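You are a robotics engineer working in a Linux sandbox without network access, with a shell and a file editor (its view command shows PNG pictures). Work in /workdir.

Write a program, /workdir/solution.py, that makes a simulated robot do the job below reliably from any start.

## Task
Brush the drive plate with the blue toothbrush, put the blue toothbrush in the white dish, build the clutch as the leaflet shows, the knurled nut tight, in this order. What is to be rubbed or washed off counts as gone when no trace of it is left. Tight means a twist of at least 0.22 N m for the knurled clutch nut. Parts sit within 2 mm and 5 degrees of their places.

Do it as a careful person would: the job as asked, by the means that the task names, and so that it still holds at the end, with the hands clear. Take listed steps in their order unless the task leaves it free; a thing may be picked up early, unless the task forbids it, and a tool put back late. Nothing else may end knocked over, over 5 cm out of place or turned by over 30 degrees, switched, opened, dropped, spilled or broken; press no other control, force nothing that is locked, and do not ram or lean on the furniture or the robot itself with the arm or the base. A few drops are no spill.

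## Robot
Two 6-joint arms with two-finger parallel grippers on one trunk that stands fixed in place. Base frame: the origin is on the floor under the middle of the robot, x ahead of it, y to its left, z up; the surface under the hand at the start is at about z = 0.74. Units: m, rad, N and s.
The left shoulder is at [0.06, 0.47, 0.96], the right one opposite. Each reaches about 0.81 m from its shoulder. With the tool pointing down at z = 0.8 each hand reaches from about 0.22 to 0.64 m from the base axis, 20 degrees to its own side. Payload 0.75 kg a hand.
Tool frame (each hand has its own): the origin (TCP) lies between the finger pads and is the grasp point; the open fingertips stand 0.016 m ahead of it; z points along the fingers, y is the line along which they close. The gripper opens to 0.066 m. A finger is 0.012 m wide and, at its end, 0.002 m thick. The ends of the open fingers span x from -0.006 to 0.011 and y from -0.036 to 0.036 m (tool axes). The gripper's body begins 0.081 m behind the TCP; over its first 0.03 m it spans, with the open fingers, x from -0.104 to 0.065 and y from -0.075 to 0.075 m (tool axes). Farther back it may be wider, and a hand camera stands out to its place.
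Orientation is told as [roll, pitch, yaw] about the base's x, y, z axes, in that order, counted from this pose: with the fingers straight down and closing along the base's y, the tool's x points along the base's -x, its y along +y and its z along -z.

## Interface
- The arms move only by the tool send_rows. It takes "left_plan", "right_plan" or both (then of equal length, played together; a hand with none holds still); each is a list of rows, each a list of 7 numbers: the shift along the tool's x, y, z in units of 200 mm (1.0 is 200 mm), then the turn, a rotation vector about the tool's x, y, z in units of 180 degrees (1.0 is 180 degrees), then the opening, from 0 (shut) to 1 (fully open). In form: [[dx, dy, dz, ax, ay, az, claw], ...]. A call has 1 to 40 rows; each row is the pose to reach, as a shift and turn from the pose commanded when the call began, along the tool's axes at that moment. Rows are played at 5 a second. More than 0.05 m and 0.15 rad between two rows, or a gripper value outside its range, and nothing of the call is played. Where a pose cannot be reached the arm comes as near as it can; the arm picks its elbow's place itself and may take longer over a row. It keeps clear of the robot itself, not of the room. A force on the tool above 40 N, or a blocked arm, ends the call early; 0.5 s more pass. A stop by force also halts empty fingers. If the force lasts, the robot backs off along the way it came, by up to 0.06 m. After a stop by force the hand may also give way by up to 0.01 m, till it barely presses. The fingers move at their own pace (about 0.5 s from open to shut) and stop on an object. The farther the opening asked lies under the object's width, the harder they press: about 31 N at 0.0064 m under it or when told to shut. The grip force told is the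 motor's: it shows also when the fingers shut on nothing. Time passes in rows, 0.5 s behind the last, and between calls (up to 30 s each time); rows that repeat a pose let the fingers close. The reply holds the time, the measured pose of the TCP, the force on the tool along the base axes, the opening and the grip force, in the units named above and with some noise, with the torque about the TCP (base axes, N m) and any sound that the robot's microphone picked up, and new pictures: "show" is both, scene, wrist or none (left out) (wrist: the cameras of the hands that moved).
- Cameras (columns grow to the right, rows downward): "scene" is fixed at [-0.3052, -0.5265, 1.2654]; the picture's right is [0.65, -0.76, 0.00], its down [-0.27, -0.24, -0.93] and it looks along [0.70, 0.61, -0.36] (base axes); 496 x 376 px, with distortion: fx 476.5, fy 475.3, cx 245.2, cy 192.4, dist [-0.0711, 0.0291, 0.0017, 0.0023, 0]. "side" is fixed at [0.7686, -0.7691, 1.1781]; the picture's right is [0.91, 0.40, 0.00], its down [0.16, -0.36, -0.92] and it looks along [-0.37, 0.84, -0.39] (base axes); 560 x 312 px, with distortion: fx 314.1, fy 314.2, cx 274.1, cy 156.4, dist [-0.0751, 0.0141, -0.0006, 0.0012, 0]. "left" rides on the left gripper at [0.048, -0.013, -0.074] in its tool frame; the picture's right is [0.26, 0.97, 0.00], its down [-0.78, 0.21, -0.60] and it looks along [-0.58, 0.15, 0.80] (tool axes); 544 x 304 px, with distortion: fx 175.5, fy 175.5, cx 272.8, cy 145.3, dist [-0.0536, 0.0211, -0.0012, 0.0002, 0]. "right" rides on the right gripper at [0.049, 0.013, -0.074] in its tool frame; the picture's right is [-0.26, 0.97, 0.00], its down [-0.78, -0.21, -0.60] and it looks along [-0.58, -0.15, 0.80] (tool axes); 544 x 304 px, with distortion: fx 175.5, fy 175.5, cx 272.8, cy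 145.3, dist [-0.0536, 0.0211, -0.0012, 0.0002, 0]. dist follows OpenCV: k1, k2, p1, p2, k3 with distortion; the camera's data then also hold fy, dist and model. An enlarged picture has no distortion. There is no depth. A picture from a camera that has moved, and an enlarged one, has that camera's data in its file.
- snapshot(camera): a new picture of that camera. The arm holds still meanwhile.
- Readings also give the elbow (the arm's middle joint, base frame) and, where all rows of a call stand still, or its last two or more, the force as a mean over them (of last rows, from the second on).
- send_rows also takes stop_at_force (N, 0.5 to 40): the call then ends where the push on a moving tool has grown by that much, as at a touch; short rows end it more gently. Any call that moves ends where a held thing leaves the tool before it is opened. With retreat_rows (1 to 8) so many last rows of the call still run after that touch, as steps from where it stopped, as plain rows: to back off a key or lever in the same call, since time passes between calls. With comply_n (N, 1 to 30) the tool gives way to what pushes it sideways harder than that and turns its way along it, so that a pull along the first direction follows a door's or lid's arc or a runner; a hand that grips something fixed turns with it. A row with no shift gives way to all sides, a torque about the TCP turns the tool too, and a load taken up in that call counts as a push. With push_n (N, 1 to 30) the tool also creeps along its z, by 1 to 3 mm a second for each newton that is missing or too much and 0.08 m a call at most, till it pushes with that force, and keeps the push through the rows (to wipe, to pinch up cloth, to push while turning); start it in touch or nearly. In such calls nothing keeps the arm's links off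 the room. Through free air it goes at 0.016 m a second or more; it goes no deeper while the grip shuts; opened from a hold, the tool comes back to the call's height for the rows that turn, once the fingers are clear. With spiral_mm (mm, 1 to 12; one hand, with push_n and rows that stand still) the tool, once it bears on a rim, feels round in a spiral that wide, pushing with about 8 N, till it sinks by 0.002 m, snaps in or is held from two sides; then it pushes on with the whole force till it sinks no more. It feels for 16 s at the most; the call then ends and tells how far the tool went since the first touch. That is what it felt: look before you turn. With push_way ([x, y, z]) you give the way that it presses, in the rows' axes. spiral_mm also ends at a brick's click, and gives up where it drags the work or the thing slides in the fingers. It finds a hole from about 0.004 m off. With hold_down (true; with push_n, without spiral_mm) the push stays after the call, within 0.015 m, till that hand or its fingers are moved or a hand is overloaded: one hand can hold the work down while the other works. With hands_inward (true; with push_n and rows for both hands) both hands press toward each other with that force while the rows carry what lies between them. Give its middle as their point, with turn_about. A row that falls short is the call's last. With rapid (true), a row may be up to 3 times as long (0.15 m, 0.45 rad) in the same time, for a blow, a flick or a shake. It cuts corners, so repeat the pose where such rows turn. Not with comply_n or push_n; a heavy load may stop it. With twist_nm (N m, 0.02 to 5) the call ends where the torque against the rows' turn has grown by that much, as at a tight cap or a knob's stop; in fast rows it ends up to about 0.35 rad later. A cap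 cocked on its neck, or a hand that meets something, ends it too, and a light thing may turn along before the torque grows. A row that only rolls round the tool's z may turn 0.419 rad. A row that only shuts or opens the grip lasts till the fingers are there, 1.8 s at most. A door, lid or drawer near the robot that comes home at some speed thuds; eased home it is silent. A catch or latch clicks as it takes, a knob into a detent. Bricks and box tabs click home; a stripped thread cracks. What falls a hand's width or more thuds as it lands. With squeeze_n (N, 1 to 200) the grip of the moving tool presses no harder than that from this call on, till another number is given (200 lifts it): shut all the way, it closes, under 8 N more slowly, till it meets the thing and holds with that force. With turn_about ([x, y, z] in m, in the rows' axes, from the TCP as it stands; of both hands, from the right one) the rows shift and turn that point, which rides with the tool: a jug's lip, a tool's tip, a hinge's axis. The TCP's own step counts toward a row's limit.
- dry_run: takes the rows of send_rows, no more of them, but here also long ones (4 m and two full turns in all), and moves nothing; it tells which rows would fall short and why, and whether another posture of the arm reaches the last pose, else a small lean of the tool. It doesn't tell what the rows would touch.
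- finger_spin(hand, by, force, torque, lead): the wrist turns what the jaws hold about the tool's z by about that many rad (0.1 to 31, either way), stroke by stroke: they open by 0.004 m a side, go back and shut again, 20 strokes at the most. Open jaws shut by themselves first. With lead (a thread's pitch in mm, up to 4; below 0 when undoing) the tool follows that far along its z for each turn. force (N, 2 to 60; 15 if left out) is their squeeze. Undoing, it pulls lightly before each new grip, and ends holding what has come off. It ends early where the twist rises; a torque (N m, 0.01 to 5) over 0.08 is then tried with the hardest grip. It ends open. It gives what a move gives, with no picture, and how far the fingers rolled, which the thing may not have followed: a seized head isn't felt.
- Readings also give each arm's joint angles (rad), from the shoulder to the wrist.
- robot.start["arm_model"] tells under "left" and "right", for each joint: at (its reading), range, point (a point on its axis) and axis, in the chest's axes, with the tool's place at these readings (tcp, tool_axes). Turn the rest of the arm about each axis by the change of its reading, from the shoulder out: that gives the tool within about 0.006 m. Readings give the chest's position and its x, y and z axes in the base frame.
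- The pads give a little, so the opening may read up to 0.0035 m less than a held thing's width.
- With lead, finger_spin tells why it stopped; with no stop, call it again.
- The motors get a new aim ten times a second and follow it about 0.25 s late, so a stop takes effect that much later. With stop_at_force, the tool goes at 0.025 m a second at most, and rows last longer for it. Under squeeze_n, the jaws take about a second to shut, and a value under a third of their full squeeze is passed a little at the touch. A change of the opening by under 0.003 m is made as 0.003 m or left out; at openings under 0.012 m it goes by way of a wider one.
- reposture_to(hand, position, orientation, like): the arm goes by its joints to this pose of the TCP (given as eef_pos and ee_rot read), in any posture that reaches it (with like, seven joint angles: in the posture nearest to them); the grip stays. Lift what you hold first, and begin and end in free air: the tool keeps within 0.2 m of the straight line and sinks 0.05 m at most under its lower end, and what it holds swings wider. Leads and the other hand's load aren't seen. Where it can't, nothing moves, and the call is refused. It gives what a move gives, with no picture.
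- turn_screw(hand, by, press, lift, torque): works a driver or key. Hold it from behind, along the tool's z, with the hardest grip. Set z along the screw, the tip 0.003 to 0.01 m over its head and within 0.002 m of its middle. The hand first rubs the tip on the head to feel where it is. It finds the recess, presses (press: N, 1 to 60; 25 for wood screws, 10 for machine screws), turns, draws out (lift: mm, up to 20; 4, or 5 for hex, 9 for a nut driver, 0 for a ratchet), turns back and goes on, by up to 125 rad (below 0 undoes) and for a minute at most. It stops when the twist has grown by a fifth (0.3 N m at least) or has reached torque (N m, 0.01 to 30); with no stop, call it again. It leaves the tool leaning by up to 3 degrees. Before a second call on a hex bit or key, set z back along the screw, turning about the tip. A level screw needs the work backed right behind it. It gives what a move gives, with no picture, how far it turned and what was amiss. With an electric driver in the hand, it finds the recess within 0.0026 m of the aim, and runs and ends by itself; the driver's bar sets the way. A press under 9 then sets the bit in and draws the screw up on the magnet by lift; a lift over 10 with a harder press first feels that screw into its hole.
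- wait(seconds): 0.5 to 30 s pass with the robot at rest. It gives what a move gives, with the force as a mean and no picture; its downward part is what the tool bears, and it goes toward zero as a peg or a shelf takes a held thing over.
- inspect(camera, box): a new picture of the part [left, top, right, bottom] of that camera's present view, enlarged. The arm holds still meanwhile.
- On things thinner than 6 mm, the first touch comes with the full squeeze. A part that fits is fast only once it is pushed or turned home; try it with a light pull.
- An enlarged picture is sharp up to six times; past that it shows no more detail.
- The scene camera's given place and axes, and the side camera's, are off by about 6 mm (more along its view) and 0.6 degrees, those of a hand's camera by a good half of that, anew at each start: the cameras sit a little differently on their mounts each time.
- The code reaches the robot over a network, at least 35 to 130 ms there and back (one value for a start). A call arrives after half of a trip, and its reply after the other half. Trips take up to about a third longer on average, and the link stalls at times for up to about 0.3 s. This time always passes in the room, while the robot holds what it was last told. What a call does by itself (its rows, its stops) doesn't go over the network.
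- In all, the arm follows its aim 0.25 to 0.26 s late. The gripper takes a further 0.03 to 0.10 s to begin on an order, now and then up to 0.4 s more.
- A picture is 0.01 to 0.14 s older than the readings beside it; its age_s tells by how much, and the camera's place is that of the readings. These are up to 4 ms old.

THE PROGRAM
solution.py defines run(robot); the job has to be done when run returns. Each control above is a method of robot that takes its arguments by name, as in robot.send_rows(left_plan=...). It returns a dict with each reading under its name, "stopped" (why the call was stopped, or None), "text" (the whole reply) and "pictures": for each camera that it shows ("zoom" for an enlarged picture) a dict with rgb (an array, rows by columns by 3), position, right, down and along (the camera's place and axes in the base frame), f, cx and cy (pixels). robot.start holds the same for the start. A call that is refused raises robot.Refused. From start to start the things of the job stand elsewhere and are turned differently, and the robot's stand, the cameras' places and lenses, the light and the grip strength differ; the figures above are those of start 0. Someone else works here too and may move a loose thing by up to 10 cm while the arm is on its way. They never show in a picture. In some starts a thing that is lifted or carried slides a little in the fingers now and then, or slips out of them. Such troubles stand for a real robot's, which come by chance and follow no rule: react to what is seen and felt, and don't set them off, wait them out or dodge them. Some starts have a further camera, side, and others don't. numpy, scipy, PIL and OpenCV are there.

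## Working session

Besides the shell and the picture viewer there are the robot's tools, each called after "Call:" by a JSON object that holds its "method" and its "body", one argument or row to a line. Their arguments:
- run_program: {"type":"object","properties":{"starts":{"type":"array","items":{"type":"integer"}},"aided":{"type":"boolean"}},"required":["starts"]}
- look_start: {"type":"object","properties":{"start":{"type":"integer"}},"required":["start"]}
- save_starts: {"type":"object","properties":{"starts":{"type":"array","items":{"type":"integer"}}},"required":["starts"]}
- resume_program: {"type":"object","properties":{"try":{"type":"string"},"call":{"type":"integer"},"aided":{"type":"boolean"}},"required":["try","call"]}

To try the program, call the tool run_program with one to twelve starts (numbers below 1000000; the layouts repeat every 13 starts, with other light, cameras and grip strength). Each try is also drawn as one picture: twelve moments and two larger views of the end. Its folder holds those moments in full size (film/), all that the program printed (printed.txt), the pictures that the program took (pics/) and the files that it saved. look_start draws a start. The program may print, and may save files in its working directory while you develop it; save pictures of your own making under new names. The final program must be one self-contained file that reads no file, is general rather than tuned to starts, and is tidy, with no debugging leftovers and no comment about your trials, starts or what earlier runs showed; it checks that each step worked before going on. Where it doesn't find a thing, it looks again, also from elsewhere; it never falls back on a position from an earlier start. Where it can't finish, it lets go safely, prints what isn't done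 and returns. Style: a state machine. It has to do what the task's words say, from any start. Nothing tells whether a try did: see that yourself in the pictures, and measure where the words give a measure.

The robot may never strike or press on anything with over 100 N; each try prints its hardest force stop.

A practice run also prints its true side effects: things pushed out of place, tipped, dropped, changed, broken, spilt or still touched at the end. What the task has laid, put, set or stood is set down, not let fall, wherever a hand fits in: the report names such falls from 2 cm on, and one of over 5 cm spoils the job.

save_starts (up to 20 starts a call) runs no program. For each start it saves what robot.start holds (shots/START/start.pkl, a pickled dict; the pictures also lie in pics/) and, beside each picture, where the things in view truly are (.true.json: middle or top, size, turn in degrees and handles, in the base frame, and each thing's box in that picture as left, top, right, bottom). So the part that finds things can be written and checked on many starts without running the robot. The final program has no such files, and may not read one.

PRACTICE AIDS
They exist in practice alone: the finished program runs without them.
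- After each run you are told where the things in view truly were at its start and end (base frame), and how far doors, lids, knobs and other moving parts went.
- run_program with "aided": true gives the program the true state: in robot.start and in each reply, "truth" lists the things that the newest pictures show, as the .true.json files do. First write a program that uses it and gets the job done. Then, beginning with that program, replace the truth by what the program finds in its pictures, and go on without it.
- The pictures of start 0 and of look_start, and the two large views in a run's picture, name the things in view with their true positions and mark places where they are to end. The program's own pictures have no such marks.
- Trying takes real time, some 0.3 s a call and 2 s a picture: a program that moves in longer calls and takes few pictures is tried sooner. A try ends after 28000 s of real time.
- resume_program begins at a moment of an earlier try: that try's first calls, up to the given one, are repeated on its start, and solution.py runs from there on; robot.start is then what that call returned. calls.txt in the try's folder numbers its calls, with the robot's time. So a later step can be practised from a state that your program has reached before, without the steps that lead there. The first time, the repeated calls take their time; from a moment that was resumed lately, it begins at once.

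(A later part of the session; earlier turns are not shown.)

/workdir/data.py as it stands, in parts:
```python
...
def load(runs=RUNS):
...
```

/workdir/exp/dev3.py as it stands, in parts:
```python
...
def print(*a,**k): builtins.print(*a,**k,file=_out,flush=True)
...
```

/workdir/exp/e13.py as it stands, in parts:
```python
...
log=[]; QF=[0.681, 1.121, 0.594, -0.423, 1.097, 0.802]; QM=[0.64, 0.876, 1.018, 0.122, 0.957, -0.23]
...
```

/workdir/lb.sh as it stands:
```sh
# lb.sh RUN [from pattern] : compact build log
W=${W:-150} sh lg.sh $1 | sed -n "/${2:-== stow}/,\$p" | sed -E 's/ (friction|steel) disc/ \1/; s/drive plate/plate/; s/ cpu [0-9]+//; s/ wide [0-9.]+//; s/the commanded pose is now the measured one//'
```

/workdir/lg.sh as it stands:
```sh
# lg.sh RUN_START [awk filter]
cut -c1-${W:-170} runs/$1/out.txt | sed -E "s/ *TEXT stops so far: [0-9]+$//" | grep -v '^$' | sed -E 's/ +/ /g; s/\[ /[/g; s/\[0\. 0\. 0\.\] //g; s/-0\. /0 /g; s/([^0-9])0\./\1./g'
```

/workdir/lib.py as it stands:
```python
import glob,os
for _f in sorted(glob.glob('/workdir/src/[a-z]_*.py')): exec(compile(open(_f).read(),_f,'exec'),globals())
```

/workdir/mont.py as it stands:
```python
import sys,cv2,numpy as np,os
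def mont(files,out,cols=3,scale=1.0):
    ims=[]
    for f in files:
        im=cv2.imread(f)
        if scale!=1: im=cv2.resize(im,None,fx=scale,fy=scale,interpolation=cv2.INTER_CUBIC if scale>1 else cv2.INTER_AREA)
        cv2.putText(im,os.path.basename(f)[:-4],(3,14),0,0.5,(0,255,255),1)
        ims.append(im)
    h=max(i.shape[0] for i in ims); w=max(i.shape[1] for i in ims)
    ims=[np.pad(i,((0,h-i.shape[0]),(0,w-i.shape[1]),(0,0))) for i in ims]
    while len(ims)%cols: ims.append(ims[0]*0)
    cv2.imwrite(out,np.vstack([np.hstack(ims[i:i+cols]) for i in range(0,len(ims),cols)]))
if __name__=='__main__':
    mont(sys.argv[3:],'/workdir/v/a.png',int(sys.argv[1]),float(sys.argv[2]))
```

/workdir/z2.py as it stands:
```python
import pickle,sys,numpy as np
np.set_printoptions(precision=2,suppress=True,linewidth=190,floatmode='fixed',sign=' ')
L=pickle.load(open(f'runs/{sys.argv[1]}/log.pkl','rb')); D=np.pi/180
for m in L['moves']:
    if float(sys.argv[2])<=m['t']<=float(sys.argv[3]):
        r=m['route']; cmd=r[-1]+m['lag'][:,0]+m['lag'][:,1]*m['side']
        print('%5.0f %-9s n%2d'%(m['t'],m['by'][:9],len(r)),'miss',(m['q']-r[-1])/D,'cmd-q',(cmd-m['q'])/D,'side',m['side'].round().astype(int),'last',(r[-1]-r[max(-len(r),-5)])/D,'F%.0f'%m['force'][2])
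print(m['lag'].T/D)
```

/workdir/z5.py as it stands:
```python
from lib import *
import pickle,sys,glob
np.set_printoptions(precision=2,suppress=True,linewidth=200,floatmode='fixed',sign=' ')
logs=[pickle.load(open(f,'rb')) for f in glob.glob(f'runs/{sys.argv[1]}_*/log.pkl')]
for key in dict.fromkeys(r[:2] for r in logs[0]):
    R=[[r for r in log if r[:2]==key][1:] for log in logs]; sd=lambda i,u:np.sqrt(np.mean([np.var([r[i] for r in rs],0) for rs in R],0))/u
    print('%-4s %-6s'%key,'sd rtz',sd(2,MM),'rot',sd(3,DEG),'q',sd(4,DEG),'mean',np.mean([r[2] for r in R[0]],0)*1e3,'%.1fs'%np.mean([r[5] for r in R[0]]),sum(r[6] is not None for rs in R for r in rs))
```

Call:
{"method": "run_program", "body": {
  "starts": [15,28],
  "aided": true
}}

```text
start 15: the program ran to its end; ended at 716 s after 307 calls; force stops 0; side effects: none; picture: runs/030_start15/film.png
truly, at the start (base frame, m): blue toothbrush middle [0.462, -0.114, 0.755], turned -8.0 degrees; drive plate middle [0.371, 0.003, 0.757], turned -89.0 degrees; brush dish top [0.495, -0.28, 0.744], turned -87.0 degrees; friction disc middle [0.54, 0.347, 0.756], turned -101.0 degrees; steel disc middle [0.545, -0.008, 0.755], turned -91.0 degrees; friction disc middle [0.557, 0.535, 0.756], turned -97.0 degrees; clutch spring middle [0.316, 0.532, 0.751], turned 36.0 degrees; clutch spring middle [0.382, 0.439, 0.751], turned 0.0 degrees; clutch spring middle [0.549, 0.113, 0.751], turned -105.0 degrees; clutch spring middle [0.286, 0.372, 0.751], turned -103.0 degrees; clutch spring middle [0.434, 0.36, 0.751], turned 1.0 degrees; clutch spring middle [0.38, 0.307, 0.751], turned -161.0 degrees; clutch spring middle [0.36, 0.647, 0.751], turned -68.0 degrees; spring cover middle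 [0.283, 0.278, 0.746], turned -120.0 degrees; knurled clutch nut middle [0.275, 0.128, 0.747], turned 34.0 degrees; brush rest middle [0.441, -0.111, 0.748], turned -8.0 degrees
truly, at the end (base frame, m): blue toothbrush middle [0.462, -0.114, 0.755], turned -8.0 degrees; drive plate middle [0.371, 0.003, 0.757], turned -89.0 degrees; brush dish top [0.495, -0.28, 0.744], turned -87.0 degrees; friction disc middle [0.54, 0.347, 0.756], turned -101.0 degrees; steel disc middle [0.545, -0.008, 0.755], turned -91.0 degrees; friction disc middle [0.557, 0.535, 0.756], turned -97.0 degrees; clutch spring middle [0.316, 0.532, 0.751], turned 36.0 degrees; clutch spring middle [0.382, 0.439, 0.751], turned 0.0 degrees; clutch spring middle [0.549, 0.113, 0.751], turned -105.0 degrees; clutch spring middle [0.286, 0.372, 0.751], turned -103.0 degrees; clutch spring middle [0.434, 0.36, 0.751], turned 1.0 degrees; clutch spring middle [0.38, 0.307, 0.751], turned -161.0 degrees; clutch spring middle [0.36, 0.647, 0.751], turned -68.0 degrees; spring cover middle [0.283, 0.278, 0.746], turned -120.0 degrees; knurled clutch nut middle [0.275, 0.128, 0.747], turned 34.0 degrees; wooden rest middle [0.557, 0.535, 0.747], turned -97.0 degrees

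start 28: the program ran to its end; ended at 734 s after 307 calls; force stops 0; side effects: none; picture: runs/030_start28/film.png
truly, at the start (base frame, m): blue toothbrush middle [0.462, -0.114, 0.755], turned -8.0 degrees; drive plate middle [0.371, 0.003, 0.757], turned -89.0 degrees; brush dish top [0.495, -0.28, 0.744], turned -87.0 degrees; friction disc middle [0.539, 0.347, 0.756], turned -101.0 degrees; steel disc middle [0.545, -0.008, 0.755], turned -91.0 degrees; friction disc middle [0.556, 0.535, 0.756], turned -97.0 degrees; clutch spring middle [0.316, 0.533, 0.751], turned 36.0 degrees; clutch spring middle [0.382, 0.44, 0.751], turned 0.0 degrees; clutch spring middle [0.549, 0.113, 0.751], turned -105.0 degrees; clutch spring middle [0.286, 0.372, 0.751], turned -103.0 degrees; clutch spring middle [0.434, 0.36, 0.751], turned 1.0 degrees; clutch spring middle [0.38, 0.307, 0.751], turned -161.0 degrees; clutch spring middle [0.359, 0.647, 0.751], turned -68.0 degrees; spring cover middle [0.283, 0.278, 0.746], turned -120.0 degrees; knurled clutch nut middle [0.275, 0.129, 0.747], turned 34.0 degrees; brush rest middle [0.441, -0.111, 0.748], turned -8.0 degrees
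truly, at the end (base frame, m): blue toothbrush middle [0.462, -0.114, 0.755], turned -8.0 degrees; drive plate middle [0.371, 0.003, 0.757], turned -89.0 degrees; brush dish top [0.495, -0.28, 0.744], turned -87.0 degrees; friction disc middle [0.539, 0.347, 0.756], turned -101.0 degrees; steel disc middle [0.545, -0.008, 0.755], turned -91.0 degrees; friction disc middle [0.556, 0.535, 0.756], turned -97.0 degrees; clutch spring middle [0.316, 0.533, 0.751], turned 36.0 degrees; clutch spring middle [0.382, 0.44, 0.751], turned 0.0 degrees; clutch spring middle [0.549, 0.113, 0.751], turned -105.0 degrees; clutch spring middle [0.286, 0.372, 0.751], turned -103.0 degrees; clutch spring middle [0.434, 0.36, 0.751], turned 1.0 degrees; clutch spring middle [0.38, 0.307, 0.751], turned -161.0 degrees; clutch spring middle [0.359, 0.647, 0.751], turned -68.0 degrees; spring cover middle [0.283, 0.278, 0.746], turned -120.0 degrees; knurled clutch nut middle [0.275, 0.129, 0.747], turned 34.0 degrees; wooden rest middle [0.556, 0.535, 0.747], turned -97.0 degrees
```

```bash
cd /workdir && python3 z5.py 030
```

```text
far  cur    sd rtz [ 0.79  0.52  2.00] rot [ 0.12  0.23  0.11] q [ 0.06  0.26  0.51  0.17  0.32  0.25] mean [ 0.57 -0.21  0.05] 2.2s 0
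far  big    sd rtz [ 0.94  0.73  1.74] rot [ 0.15  0.28  0.14] q [ 0.09  0.31  0.56  0.18  0.36  0.23] mean [ 0.18 -0.44 -0.40] 2.2s 0
far  slow   sd rtz [ 0.78  0.36  1.62] rot [ 0.05  0.15  0.05] q [ 0.04  0.21  0.49  0.08  0.26  0.15] mean [ 0.25  0.06 -1.12] 2.8s 0
far  fast   sd rtz [ 1.17  0.68  3.05] rot [ 0.06  0.26  0.04] q [ 0.07  0.29  0.61  0.08  0.29  0.16] mean [ 0.24  0.24 -0.76] 2.0s 0
far  diag   sd rtz [ 1.08  0.49  3.23] rot [ 0.07  0.27  0.05] q [ 0.05  0.29  0.49  0.08  0.24  0.15] mean [-0.42  0.44 -3.59] 2.4s 0
far  out    sd rtz [ 0.81  0.57  1.23] rot [ 0.05  0.19  0.06] q [ 0.05  0.25  0.44  0.06  0.23  0.11] mean [-2.21  0.35 -3.46] 2.4s 0
far  in     sd rtz [ 1.23  0.63  3.85] rot [ 0.08  0.36  0.06] q [ 0.06  0.34  0.42  0.06  0.20  0.11] mean [ -2.65   0.52 -12.22] 2.4s 0
mid  cur    sd rtz [ 1.08  0.70  1.10] rot [ 0.12  0.24  0.12] q [ 0.08  0.13  0.29  0.15  0.25  0.17] mean [ 0.36  0.68  0.84] 2.2s 0
mid  big    sd rtz [ 0.53  0.78  0.77] rot [ 0.15  0.15  0.11] q [ 0.10  0.17  0.29  0.18  0.25  0.15] mean [ 0.64  0.22  0.96] 2.2s 0
mid  slow   sd rtz [ 0.58  0.50  0.73] rot [ 0.05  0.10  0.05] q [ 0.04  0.10  0.21  0.06  0.15  0.08] mean [ 0.71  0.88  1.27] 2.8s 0
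mid  fast   sd rtz [ 0.68  0.59  0.91] rot [ 0.03  0.07  0.06] q [ 0.06  0.13  0.29  0.04  0.19  0.08] mean [ 0.51  1.03  1.37] 2.0s 0
mid  diag   sd rtz [ 0.67  0.42  1.48] rot [ 0.04  0.14  0.05] q [ 0.04  0.15  0.23  0.06  0.14  0.07] mean [ 0.49  1.30  0.29] 2.4s 0
mid  out    sd rtz [ 1.02  0.60  1.24] rot [ 0.06  0.19  0.05] q [ 0.06  0.15  0.28  0.06  0.16  0.08] mean [-1.46  0.95 -0.70] 2.4s 0
mid  in     sd rtz [ 0.94  0.55  2.68] rot [ 0.05  0.24  0.06] q [ 0.05  0.22  0.22  0.06  0.14  0.08] mean [-0.59  1.35 -2.83] 2.4s 0
```

```bash
cd /workdir && python3 z2.py 026_start29 948 988 | cut -c1-150; python3 mont.py 3 0.75 runs/026_start29/d078* runs/026_start29/d079* runs/026_start29/d080* runs/026_start27/d082* runs/026_start27/d083* runs/026_start27/d084*
```

```text
  950 poise     n 7 miss [ 0.10 -0.12 -0.11  0.16 -0.15 -0.32] cmd-q [-0.06  0.02  0.47 -0.77 -0.34  0.74] side [-1  1  1 -1 -1  1] last [-0.00  0.70 
  952 poise     n 8 miss [ 0.22  0.07 -0.17 -0.37  0.28  0.51] cmd-q [-0.25 -0.10  0.60 -0.34 -0.68  0.11] side [-1  1  1 -1 -1  1] last [-0.00  0.70 
  954 poise     n 8 miss [-0.01  0.40 -0.74  0.00  0.36 -0.01] cmd-q [-0.15 -0.47  1.27 -0.49 -0.93  0.33] side [-1  1  1 -1 -1  1] last [-0.00  0.70 
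  956 poise     n 8 miss [-0.05  0.04 -0.11  0.32  0.05 -0.59] cmd-q [-0.10 -0.34  1.08 -0.81 -0.84  0.91] side [-1  1  1 -1 -1  1] last [-0.00  0.70 
  959 poise     n 8 miss [ 0.11 -0.16  0.68 -0.27 -0.23  0.40] cmd-q [-0.23 -0.16  0.35 -0.41 -0.58  0.27] side [-1  1  1 -1 -1  1] last [-0.00  0.70 
  962 poise     n 8 miss [ 0.09 -0.16 -0.17  0.07  0.25 -0.11] cmd-q [-0.28 -0.07  0.79 -0.59 -0.92  0.54] side [-1  1  1 -1 -1  1] last [-0.00  0.70 
  964 poise     n 8 miss [-0.15 -0.13  0.09  0.24 -0.29 -0.22] cmd-q [-0.09  0.00  0.64 -0.80 -0.54  0.72] side [-1  1  1 -1 -1  1] last [-0.00  0.70 
  966 poise     n 8 miss [-0.00  0.01 -0.20 -0.15  0.05  0.14] cmd-q [-0.15 -0.07  0.87 -0.56 -0.70  0.49] side [-1  1  1 -1 -1  1] last [-0.00  0.70 
  968 fit_disc  n 7 miss [-0.19 -0.36  0.30 -0.05 -0.15  0.20] cmd-q [ 0.04  0.30  0.50 -0.56 -0.53  0.35] side [-1  1  1 -1 -1  1] last [-0.00  0.82 
  970 fit_disc  n 8 miss [-0.32 -0.42  0.44  0.02 -0.29  0.23] cmd-q [ 0.17  0.36  0.35 -0.64 -0.39  0.32] side [-1  1  1 -1 -1  1] last [-0.00  0.82 
  972 fit_disc  n 8 miss [-0.31 -0.37  0.36 -0.47 -0.34  0.46] cmd-q [ 0.16  0.31  0.43 -0.14 -0.34  0.09] side [-1  1  1 -1 -1  1] last [-0.00  0.82 
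  974 fit_disc  n 8 miss [-0.43 -0.24  0.13 -0.40 -0.09  0.53] cmd-q [ 0.28  0.18  0.66 -0.22 -0.59  0.01] side [-1  1  1 -1 -1  1] last [-0.00  0.82 
  977 fit_disc  n 8 miss [-0.50 -0.29  0.12 -0.33  0.25 -0.27] cmd-q [ 0.35  0.23  0.67 -0.29 -0.94  0.82] side [-1  1  1 -1 -1  1] last [-0.00  0.82 
  979 fit_disc  n 8 miss [-0.75 -0.28  0.27 -0.10 -0.31  0.20] cmd-q [ 0.60  0.22  0.53 -0.52 -0.37  0.35] side [-1  1  1 -1 -1  1] last [-0.00  0.82 
  981 fit_disc  n 8 miss [-0.81 -0.29  0.15 -0.01  0.12 -0.08] cmd-q [ 0.66  0.23  0.65 -0.61 -0.81  0.63] side [-1  1  1 -1 -1  1] last [-0.00  0.82 
  983 fit_disc  n 8 miss [-0.85 -0.39  0.13  0.04  0.33 -0.41] cmd-q [ 0.70  0.33  0.66 -0.66 -1.01  0.96] side [-1  1  1 -1 -1  1] last [-0.00  0.81 
  985 release   n 4 miss [-1.16  0.01  0.31 -0.21 -0.09  0.11] cmd-q [ 1.01 -0.45  0.48 -0.40 -0.59  0.44] side [-1  0  1 -1 -1  1] last [ 0.00  0.00 
  988 release   n11 miss [ 0.08  0.86  0.84 -0.11 -0.71  0.24] cmd-q [-0.23 -1.67 -0.34 -0.31  0.24  0.15] side [-1 -1 -1  1  1 -1] last [-0.35 -1.00 
[[-0.09 -0.63  0.45 -0.87 -0.60  0.35]
 [ 0.08  0.52  0.13  0.11  0.09  0.10]]
```

View /workdir/v/a.png

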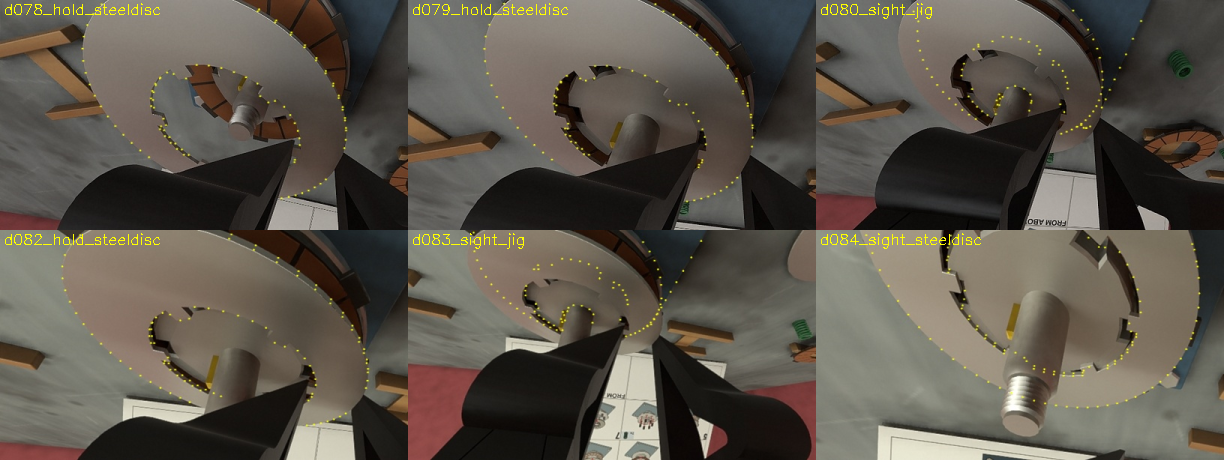

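```bash
cd /workdir && for r in runs/02[1456]_*; do echo "$r: $(grep -hE 'Trouble|left the tool|slid|thud' $r/out.txt | sed -E 's/ +TEXT//' | cut -c1-70 | sort | uniq -c | tr '\n' ';' | cut -c1-330)"; done; sh lb.sh 026_start33 'take_part.*friction' | grep -vE 'sight|hold' | cut -c1-100 | awk '{printf "%s%s", $0, (/^==/?"":" |")} /^== check_seat/{print ""}' | cut -c1-900 | head -20
```

```text
runs/021_start0: 
runs/021_start10:       1     R.slide(shifted(R.tool,UP*.03),8*MM); R.check_hold(1); print([(t[';      1  heard: thud | stopped in row 26 (right hand): the held thing left the;
runs/021_start2: 
runs/021_start7:       1     R.travel(shifted(arc[0],UP*.012)) if arc is arcs[0] else R.slide(s;
runs/024_start104:       1  stopped in row 5 (left hand): the held thing left the tool; the comma;      1 Trouble: the fingers missed the steel disc.;      1 Trouble: the friction disc slipped out of the hand.;      1 Trouble: the steel disc does not sit in its place.;
runs/024_start105:      10 Trouble: the fingers missed the toothbrush.;
runs/024_start109:       1  1.6/-0.1 0.8/-1.0 -0.0/-0.2 -0.8/-0.7 -1.6/-1.0 -2.4/-0.4 -3.2/-0.9 -;      1  1.6/-0.4 0.8/0.2 -0.0/-1.4 -0.8/-1.0 -1.6/-0.9 -2.4/-1.2 -3.2/-1.1 -4;      1  1.6/-0.4 0.8/1.3 -0.0/0.7 -0.8/0.2 -1.6/-0.2 -2.4/0.0 -3.2/-0.8 -4.0/;      1  1.6/-1.3 0.8/-0.6 -0.0/-0.7 -0.8/-0.6 -1.6/-0.6 -2.4/-0.8 -3.2/-1.9 -;      1  1.6/-
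runs/024_start111:       2  stops so far: 1 | stopped in row 1 (left hand): the held thing left t;      1  stops so far: 1 | stopped in row 3 (left hand): the held thing left t;      1  stops so far: 1 | stopped in row 4 (left hand): the held thing left t;      2 Trouble: the fingers missed the steel disc.;      1 Trouble: the right arm was stoppe
runs/025_start14:       1  heard: thud;      1  heard: thud | stopped in row 17 (left hand): the held thing left the ;      1  heard: thud | stopped in row 39 (left hand): the held thing left the ;      2  stopped in row 5 (left hand): the held thing left the tool; the comma;      1  stopped in row 7 (left hand): the held thing left the tool; the
runs/025_start16:      15 Trouble: the steel disc is out of reach.;
runs/025_start18:       1  stopped in row 16 (left hand): the held thing left the tool; the comm;      5  stopped in row 4 (left hand): the held thing left the tool; the comma;      4  stopped in row 5 (left hand): the held thing left the tool; the comma;
runs/025_start22:       1  stopped in row 2 (left hand): the held thing left the tool; the comma;      1  stopped in row 4 (left hand): the held thing left the tool; the comma;      2  stopped in row 5 (left hand): the held thing left the tool; the comma;      2  stopped in row 6 (left hand): the held thing left the tool; the comma;
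runs/026_start24:       1  stopped in row 7 (right hand): the held thing left the tool; the comm;      1 Trouble: the toothbrush slipped out of the hand.;
runs/026_start27:       1  stopped in row 4 (left hand): the held thing left the tool; the comma;      6 Trouble: no steel disc is to be found.;      1 Trouble: the steel disc does not sit in its place.;      1 Trouble: the steel disc slipped out of the hand.;
runs/026_start29:      14 Trouble: the spring is out of reach.;
runs/026_start33:       1 Trouble: the steel disc does not sit in its place.;
== take_part t=656 friction cost .1 grip left t10 h 15 s.513 w24  | take [-.9 .3 -.6] [-.1 .5 1.3] w35.0 | closed [-.9 .5 -.9] [-.7 -.6 2.2] w23.5 |== fit_part t=688 friction place t 9 h -11 s.551 | disc [.51 -.77 1.44] yaw -.2 dip 5.0 [1.4 -.6 .6] | disc [-1.32 -.91 -.2 ] yaw -.1 dip 5.0 [-1.8 .5 3.5] | disc [.16 -.51 1.35] yaw -.3 dip 5.0 [1.6 .1 1.7] |== check_seat t=724 
== take_part t=724 steel== shift t=749  shiftplan left steel c inf False | shiftplan right steel c .9 ('(431,-29) lean 4', 't 9 h 14 s.563') | shiftplan right steel c .9 ('(431,-28) lean 4', 't 9 h 14 s.563') | grip right t10 h -27 s.570 w23  | take [-1. .8 -.3] [. .6 2. ] w33.9 | closed [-1. .8 -.5] [5. 3.7 .8] w22.1 | set [1.3 1.5 2.5] [.4 -.1 1.7] w22.1 |== take_part t=826 steel cost .9 grip left t14 h 50 s.563 w23  | take [.5 -.8 -.1] [-1.6 1.8 2.6] w33.9 | closed [.9 -1.3 -.4] [.8 .1 3. ] w22.1 |== fit_part t=869 steel place t18 h -26 s.536 | disc [1.67 -.75 2.48] yaw .0 dip 5.0 [.3 . 2.2] | disc [1.23 -.14 2.15] yaw .4 dip 5.0 [1.2 .2 3.7] | disc [1.7 1.32 1.38] yaw .6 dip 5.0 [2.6 -1. 3. ] | disc [1.2 2.45 1.57] yaw .7 dip 5.0 [-.2 1.9 3.3] | disc [1.47 .04 2.46] yaw .7 dip 5.0 [-.3 .9 2.4] | disc [1.05 .17 3.08] yaw .8 dip 5.0 [1.4 1.3 3.2] | disc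 [1.5 .77 2.35] yaw .8 dip 5.0 [2
Trouble: the steel does not sit in its place. |== recover t=920 == take_part t=922 steel cost 6.6 grip left t 0 h 66 s.538 w20 flush | take [.8 -.3 1.2] [1.7 .4 6.2] w30.8 | closed [1.1 -1.1 1. ] [-.9 1.1 6. ] w19.0 |== fit_part t=946 steel place t 1 h 65 s.541 | disc [1.53 -.85 1.9 ] yaw -.0 dip 3.2 [.4 -.5 2.1] | disc [.56 -.02 1.1 ] yaw .2 dip 3.2 [.4 -.8 1.5] | disc [.19 -.08 1.15] yaw .0 dip 3.2 [1.7 -.6 .7] |== check_seat t=980 
== take_part t=980 friction cost .2 grip left t10 h 20 s.470 w24  | take [1. .4 1.7] [1.3 1. 1.7] w35.0 | take [1.4 .4 .4] [.4 .4 1.6] w35.0 | closed [1.1 .3 .1] [-.4 .2 2. ] w23.2 |== fit_part t=1001 friction place t10 h -3 s.537 | disc [.09 -1.08 .05] yaw -.0 dip 3.1 [.7 -.9 1.2] | disc [.18 .18 -.46] yaw -.1 dip 3.1 [1.2 -.5 1.8] |== check_seat t=1032 
== take_part t=1032 plate cost .4 grip left t10 h -51 s.549 w28  | take [.5 .6 -.2] [.3 -.5 1.2] w45.9 | closed [-.5 1.7 -.6] [-3.5 6. .1] w30.5 |== fit_part t=1056 plate place t10 h 52 s.556 | peck [.8 -.8 -2.8] [-1.4 .7 -1.8] w30.5 | peck [.5 -1.5 -2.3] [. -.3 -1.5] w30.5 | peck [.3 .3 -3.3] [. .2 . ] [-.3 .7 . ] [.9 -1.5 -.1] w30.5 | settle [1.3 -.6 3.1] [-3.7 2.5 8.9] w30.5 | settle [.2 0 .9] [-5.7 4.9 -.7] w30.5 |== check_seat t=1097 
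== take_part t=1097 spring cost .5 grip left t25 h 7 s.559 w10  | take [-.8 .9 -.5] [-5.8 3.1 2.3] w26.0 | closed [1.7 .1 2.6] [-4.9 2.8 -.9] w10.4 |== fit_part t=1120 spring place t26 h 8 s.524 | peck [.6 -1.3 -2.8] [-1. 1.5 4.6] w10.1 | settle [.6 -1.3 1. ] [-1.4 1.4 6.7] w10.1 |== check_seat t=1142 
== take_part t=1142 spring cost .3 grip left t18 h -5 s.568 w10  | take [-1.3 .2 -.3] [-3.1 .6 1. ] w26.6 | closed [-.9 -.8 .9] [-3.8 .4 . ] w10.4 |== fit_part t=1164 spring place t18 h 4 s.505 | peck [.3 0 -2.7] [-.3 1.2 5.1] w10.1 | settle [.4 -.1 1. ] [-4.8 2.6 6.8] w10.1 |== check_seat t=1194 
== take_part t=1194 spring cost .0 grip left t 0 h -3 s.481 w10  | take [-.5 .8 0 ] [.1 -.2 1.3] w26.0 | closed [-.2 .4 -.1] [3.2 -.1 -.4] w10.4 |== fit_part t=1211 spring place t 0 h 5 s.544 | peck [.4 .3 -3. ] [.9 -.6 1.3] w10.4 | settle [.5 .3 .5] [-.2 .1 6.4] w10.4 |== check_seat t=1238 
== take_part t=1238 spring cost .1 grip left t 0 h 8 s.378 w10  | take [0 .3 .3] [1.3 .3 1.9] w26.6 | closed [-1.5 -.1 .3] [-1.4 . .1] w10.1 |== fit_part t=1258 spring place t 0 h -6 s.542 | peck [-.4 -.3 -3.2] [-1.3 1.3 5.9] w10.1 | settle [-.2 -.5 .6] [1.1 -1.2 9.1] w10.1 |== check_seat t=1290 
== take_part t=1290 spring cost .4 grip left t 0 h 2 s.343 w10  | take [0 .1 . ] [1.4 -.1 1.7] w26.6 | closed [-.4 .2 -.3] [. .3 .3] w10.4 |== fit_part t=1314 spring place t 0 h -4 s.568 | peck [.6 -.3 -3.4] [1.3 -1. 5.7] w10.4 | settle [.7 -.2 .4] [1.3 -.8 9. ] w10.4 |== check_seat t=1347 
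== take_part t=1347 spring cost .9 grip left t10 h 110 s.324 w10  | take [.5 -.5 .2] [.4 . 1.6] w26.6 | closed [-.5 -.5 -.3] [1.7 -.2 -.1] w10.4 |== fit_part t=1378 spring place t10 h -5 s.564 | peck [-1.4 -.6 . ] [-5.7 5.4 7.8] w10.1 | peck [.6 -.2 -3.4] [.7 .3 . ] [-.7 1.1 5.7] w10.1 | settle [.8 -.5 .4] [3.3 -.3 5.2] w10.1 |== check_seat t=1413 
== take_part t=1413 spring cost 1.1 grip left t18 h 114 s.321 w10  | take [2.1 -.2 . ] [1.8 .6 2.2] w26.0 | take [.4 -.7 .5] [1.1 . 2.4] w26.0 | closed [1.3 . .1] [1.5 .1 -.5] w10.1 |== fit_part t=1442 spring place t18 h 20 s.541 | peck [.3 -.4 -3. ] [-.6 .2 4.4] w10.1 | settle [.5 -.4 .7] [-.8 -.6 6.1] w10.1 |== check_seat t=1469 
== take_part t=1469 spring cover cost .6 grip left t10 h 82 s.393 w40  | take [-.3 -.3 -.1] [1.5 .5 1. ] w58.0 | closed [-.5 -.4 -.1] [.1 . -1.1] w38.1 |== fit_part t=1491 spring cover place t10 h 7 s.542 | peck [2. -.9 .5] [-1.6 .8 7.8] w38.1 | peck [-1.5 .1 -4.6] [-1. .4 . ] [1.6 -1.4 .8] w38.1 | settle [-1.1 -.4 .4] [-6.3 4.4 2.9] w38.1 |== check_seat t=1516 
== take_part t=1516 knurled nut cost 2.0 grip left t30 h -31 s.569 w35  | take [-.8 .8 -2.3] [-6.8 2.5 2.1] w52.9 | take [. .8 -.8] [-4.2 1.4 1.1] w52.9 | closed [1.1 . -.5] [2.6 -.8 1.2] w34.7 |== fit_part t=1542 knurled nut place t30 h 38 s.500 | peck [-.2 -.1 -4.5] [1.3 -1.6 2.9] w34.7 | settle [-.2 -.1 .4] [-.2 .2 6. ] w34.7 |== check_seat t=1569 
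== tighten t=1569  turns tilt 0 range 270 | turn 267.8 .0 260.0 [1.3 .6 .5] [10. 20. 30.] [6.9 -4.1 1.3] w35.0 | turn 267.9 267.8 260.0 [-.2 .3 .2] [110. 20. 30.] [5.5 -4.4 2.7] w35.0 | turn 268.1 535.7 260.0 [-.6 .1 .5] [-200. -170. 70.] [1. -.6 . ] w34.7 | turn 267.5 803.8 260.0 [.4 .5 .2] [250. 130. 30.] [7.2 -5.7 2.3] w34.2 | turn 268.0 1071.3 260.0 [.3 .5 -.6] [-270. -320. 100.] [-4.6 1.7 -10.1] w32.5 | turn 267.8 1339.3 260.0 [.7 .2 .1] [260. 250. .] [9.3 -5.7 2.2] w32.5 | turn 267.8 1607.1 260.0 [.6 .6 .9] [430. 210. 40.] [8.1 -7.3 3.5] w32.5 | turn 265.8 1874.9 260.0 [.5 .5 -2.1] [-400. 20. 370.] [5.8 -4.9 -2.8] w32.5 | TEXT stopped in row 3 (left hand): the torque grew by the amount asked;  | turn 10.5 2140.6 260.0 [.1 .1 .5] [200. 280. -20.] [4.1 -2.7 2.3] w32.8 | TEXT stopped in row 9 (left hand): the torque grew by the amount asked;  | turn 10.2 2151.1 360.0 [. -1.7 1.1] [40.
```

```bash
cd /workdir && W=170 sh lg.sh 026_start24 | grep -B9 -A22 'slipped' | cut -c1-150; cat > z6.py <<'E'
import pickle,glob,numpy as np
np.set_printoptions(precision=2,suppress=True,linewidth=190,floatmode='fixed',sign=' ')
D=np.pi/180
for run in sorted(glob.glob('runs/02[56]_*')):
    L=pickle.load(open(run+'/log.pkl','rb')); out=[]
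    for h in('left','right'):
        M=[m for m in L['moves'] if m['hand']==h]; P=[]
        for j in range(6):
            d=[]
            for a,b in zip(M,M[1:]):
                lag=lambda m:(m['route'][-1]+m['lag'][:,0]+m['lag'][:,1]*m['side']-m['q'])[j]
                mv=abs(b['q'][j]-a['q'][j])
                if a['ok'] and b['ok'] and a['side'][j]*b['side'][j]<-.9 and 1*D<mv<25*D and max(a['force'][2],b['force'][2])<4 and np.abs(a['q']-b['q']).max()<.5: d.append((lag(b)-lag(a))*b['side'][j]/2)
            P.append(np.median(d)/D if len(d)>2 else np.nan)
        out.append(np.array(P))
    print(run[5:],*out)
E
python3 z6.py
```

```text
== take_brush t=212 cpu 17 
 33 sight toothbrush .99 142 [-2.7 .7 .6 . 0 .2] T(413,-114,15) d[-3 3 0] y-2/-2 t177
 grip right t18 h -42 s.505 w12 
 34 sight toothbrush .86 54 [-1.6 .1 .9 . -.2 .2] T(413,-114,15) d[-5 3 0] y-2/-2 t177
 take [-2.3 -1.4 -2.1] [-2.4 -1.9 1.9] w32.0
 take [1. 1.7 1.5] [.9 1. 3.2] w32.0
 take [1. -.2 .9] [.8 .7 1.8] w32.0
 closed [.1 -.9 -.4] [-1.1 -.7 . ] w11.2
 TEXT stopped in row 7 (right hand): the held thing left the tool; the commanded pose is now the measured one
Trouble: the toothbrush slipped out of the hand.
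== recover t=261 cpu 18 
== take_brush t=264 cpu 18 
 35 sight toothbrush .98 145 [1.3 2.1 1.8 3.4 -1.5 -3.8] T(410,-114,14) d[-4 2 2] y-5/-5 t178
 grip right t27 h -46 s.474 w12 
 36 sight toothbrush 1.00 57 [-2. .8 .1 -.1 -.7 .1] T(410,-114,14) d[-6 3 2] y-5/-5 t178
 take [-1.7 -.5 -1.6] [-3.2 -3.8 2.1] w31.4
 take [.9 .2 1.2] [-1.5 -2.3 3.1] w31.4
 closed [.7 .7 1.3] [-1.4 -1.8 -.2] w10.6
 37 hold toothbrush .87 40 [-1.8 . 1.2 -.3 1.6 .3] w10.6 wide .87 T(408,-115,44) d[-7 4 3] y-5/-5 t177
== rub t=282 cpu 20 
 38 sight drive plate .74 183 [-.5 .7 -.4 .1 .3 -.8] T(414,15,17) d[-2 4 0] y-103/-104 t0
 39 hold toothbrush .91 42 [1.2 -.6 -.9 -.3 -.8 . ] w10.6 wide .98 T(438,-88,94) d[-5 1 3] y54/54 t156
 stroke want 18 at 7 r38 skew 15 half 12 rubcost 1.5 t29 h -45 s.503
 3.3:3.1/-0/2N 1.3:3.3/0/1N -.8:2.1/5/4N -.8:1.9/2/1N -2.0:1.8/4/5N -2.0:1.4/1/3N -3.0:1.3/5/4N -3.0:1.0/6/5N -3.0:.7/3/5N -3.7:.8/5/4N -3.7:.8/10/5N 
== rub t=354 cpu 21 
 40 sight drive plate .72 180 [-3.2 1.8 .1 0 . 3. ] T(417,18,17) d[-2 3 0] y-100/-101 t0
 41 hold toothbrush .89 41 [.3 -1.4 3.6 -.3 1.7 .4] w10.9 wide .91 T(441,-87,99) d[-5 1 2] y55/55 t156
 stroke want 64 at 64 r47 skew 42 half 9 rubcost 2.9 t31 h 45 s.539
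 2.8:3.4/-2/0N .6:3.0/9/4N .6:2.6/17/6N 1.3:2.6/4/2N 1.3:2.5/10/5N 2.0:2.6/15/6N 2.7:2.4/3/0N 1.2:1.8/-0/2N .0:1.9/4/3N .0:1.6/4/3N .0:2.1/5/2N
== rub t=406 cpu 22 
 42 sight drive plate .65 157 [9.5 9.6 -.5 .3 0 103.4] T(424,7,17) d[-2 3 0] y-100/3 t0
 43 hold toothbrush .85 38 [0 -.6 2.3 -.3 1.7 .1] w10.9 wide .92 T(443,-84,99) d[-5 1 2] y55/55 t154
025_start14 [  nan  0.87  0.40  0.11  0.16  0.16] [  nan  0.97  0.36 -0.01  0.07  0.03]
025_start16 [ nan  nan  nan  nan  nan  nan] [ 0.06  1.08   nan  0.05 -0.04   nan]
025_start18 [  nan   nan  0.31  0.07  0.18  0.07] [ 0.01   nan   nan -0.08  0.01  0.18]
025_start22 [  nan   nan   nan   nan  0.25  0.06] [  nan   nan   nan -0.10  0.12 -0.03]
026_start24 [  nan  0.83  0.20  0.18  0.15  0.16] [  nan  0.94  0.11 -0.01  0.13  0.08]
026_start27 [ 0.04   nan  0.44  0.21  0.21  0.19] [ 0.02  0.74  0.26  0.09  0.15  0.15]
026_start29 [ 0.06  0.91  0.25   nan  0.05  0.07] [ 0.03  0.80  0.13  0.07  0.17  0.02]
026_start33 [ 0.15  0.75  0.30  0.09  0.14  0.11] [ 0.04  0.90  0.29   nan  0.05   nan]
```

```bash
cd /workdir && wc -l src/*
```

```text
    94 src/a_geom.py
    50 src/b_kin.py
   100 src/c_shape.py
   195 src/d_parts.py
   178 src/e_view.py
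    67 src/f_hand.py
   210 src/g_arm.py
   111 src/h_map.py
   141 src/i_a_world.py
   153 src/i_b_chart.py
   210 src/j_plan.py
   295 src/k_hand.py
   109 src/l_team.py
   452 src/m_job.py
  2365 total
```

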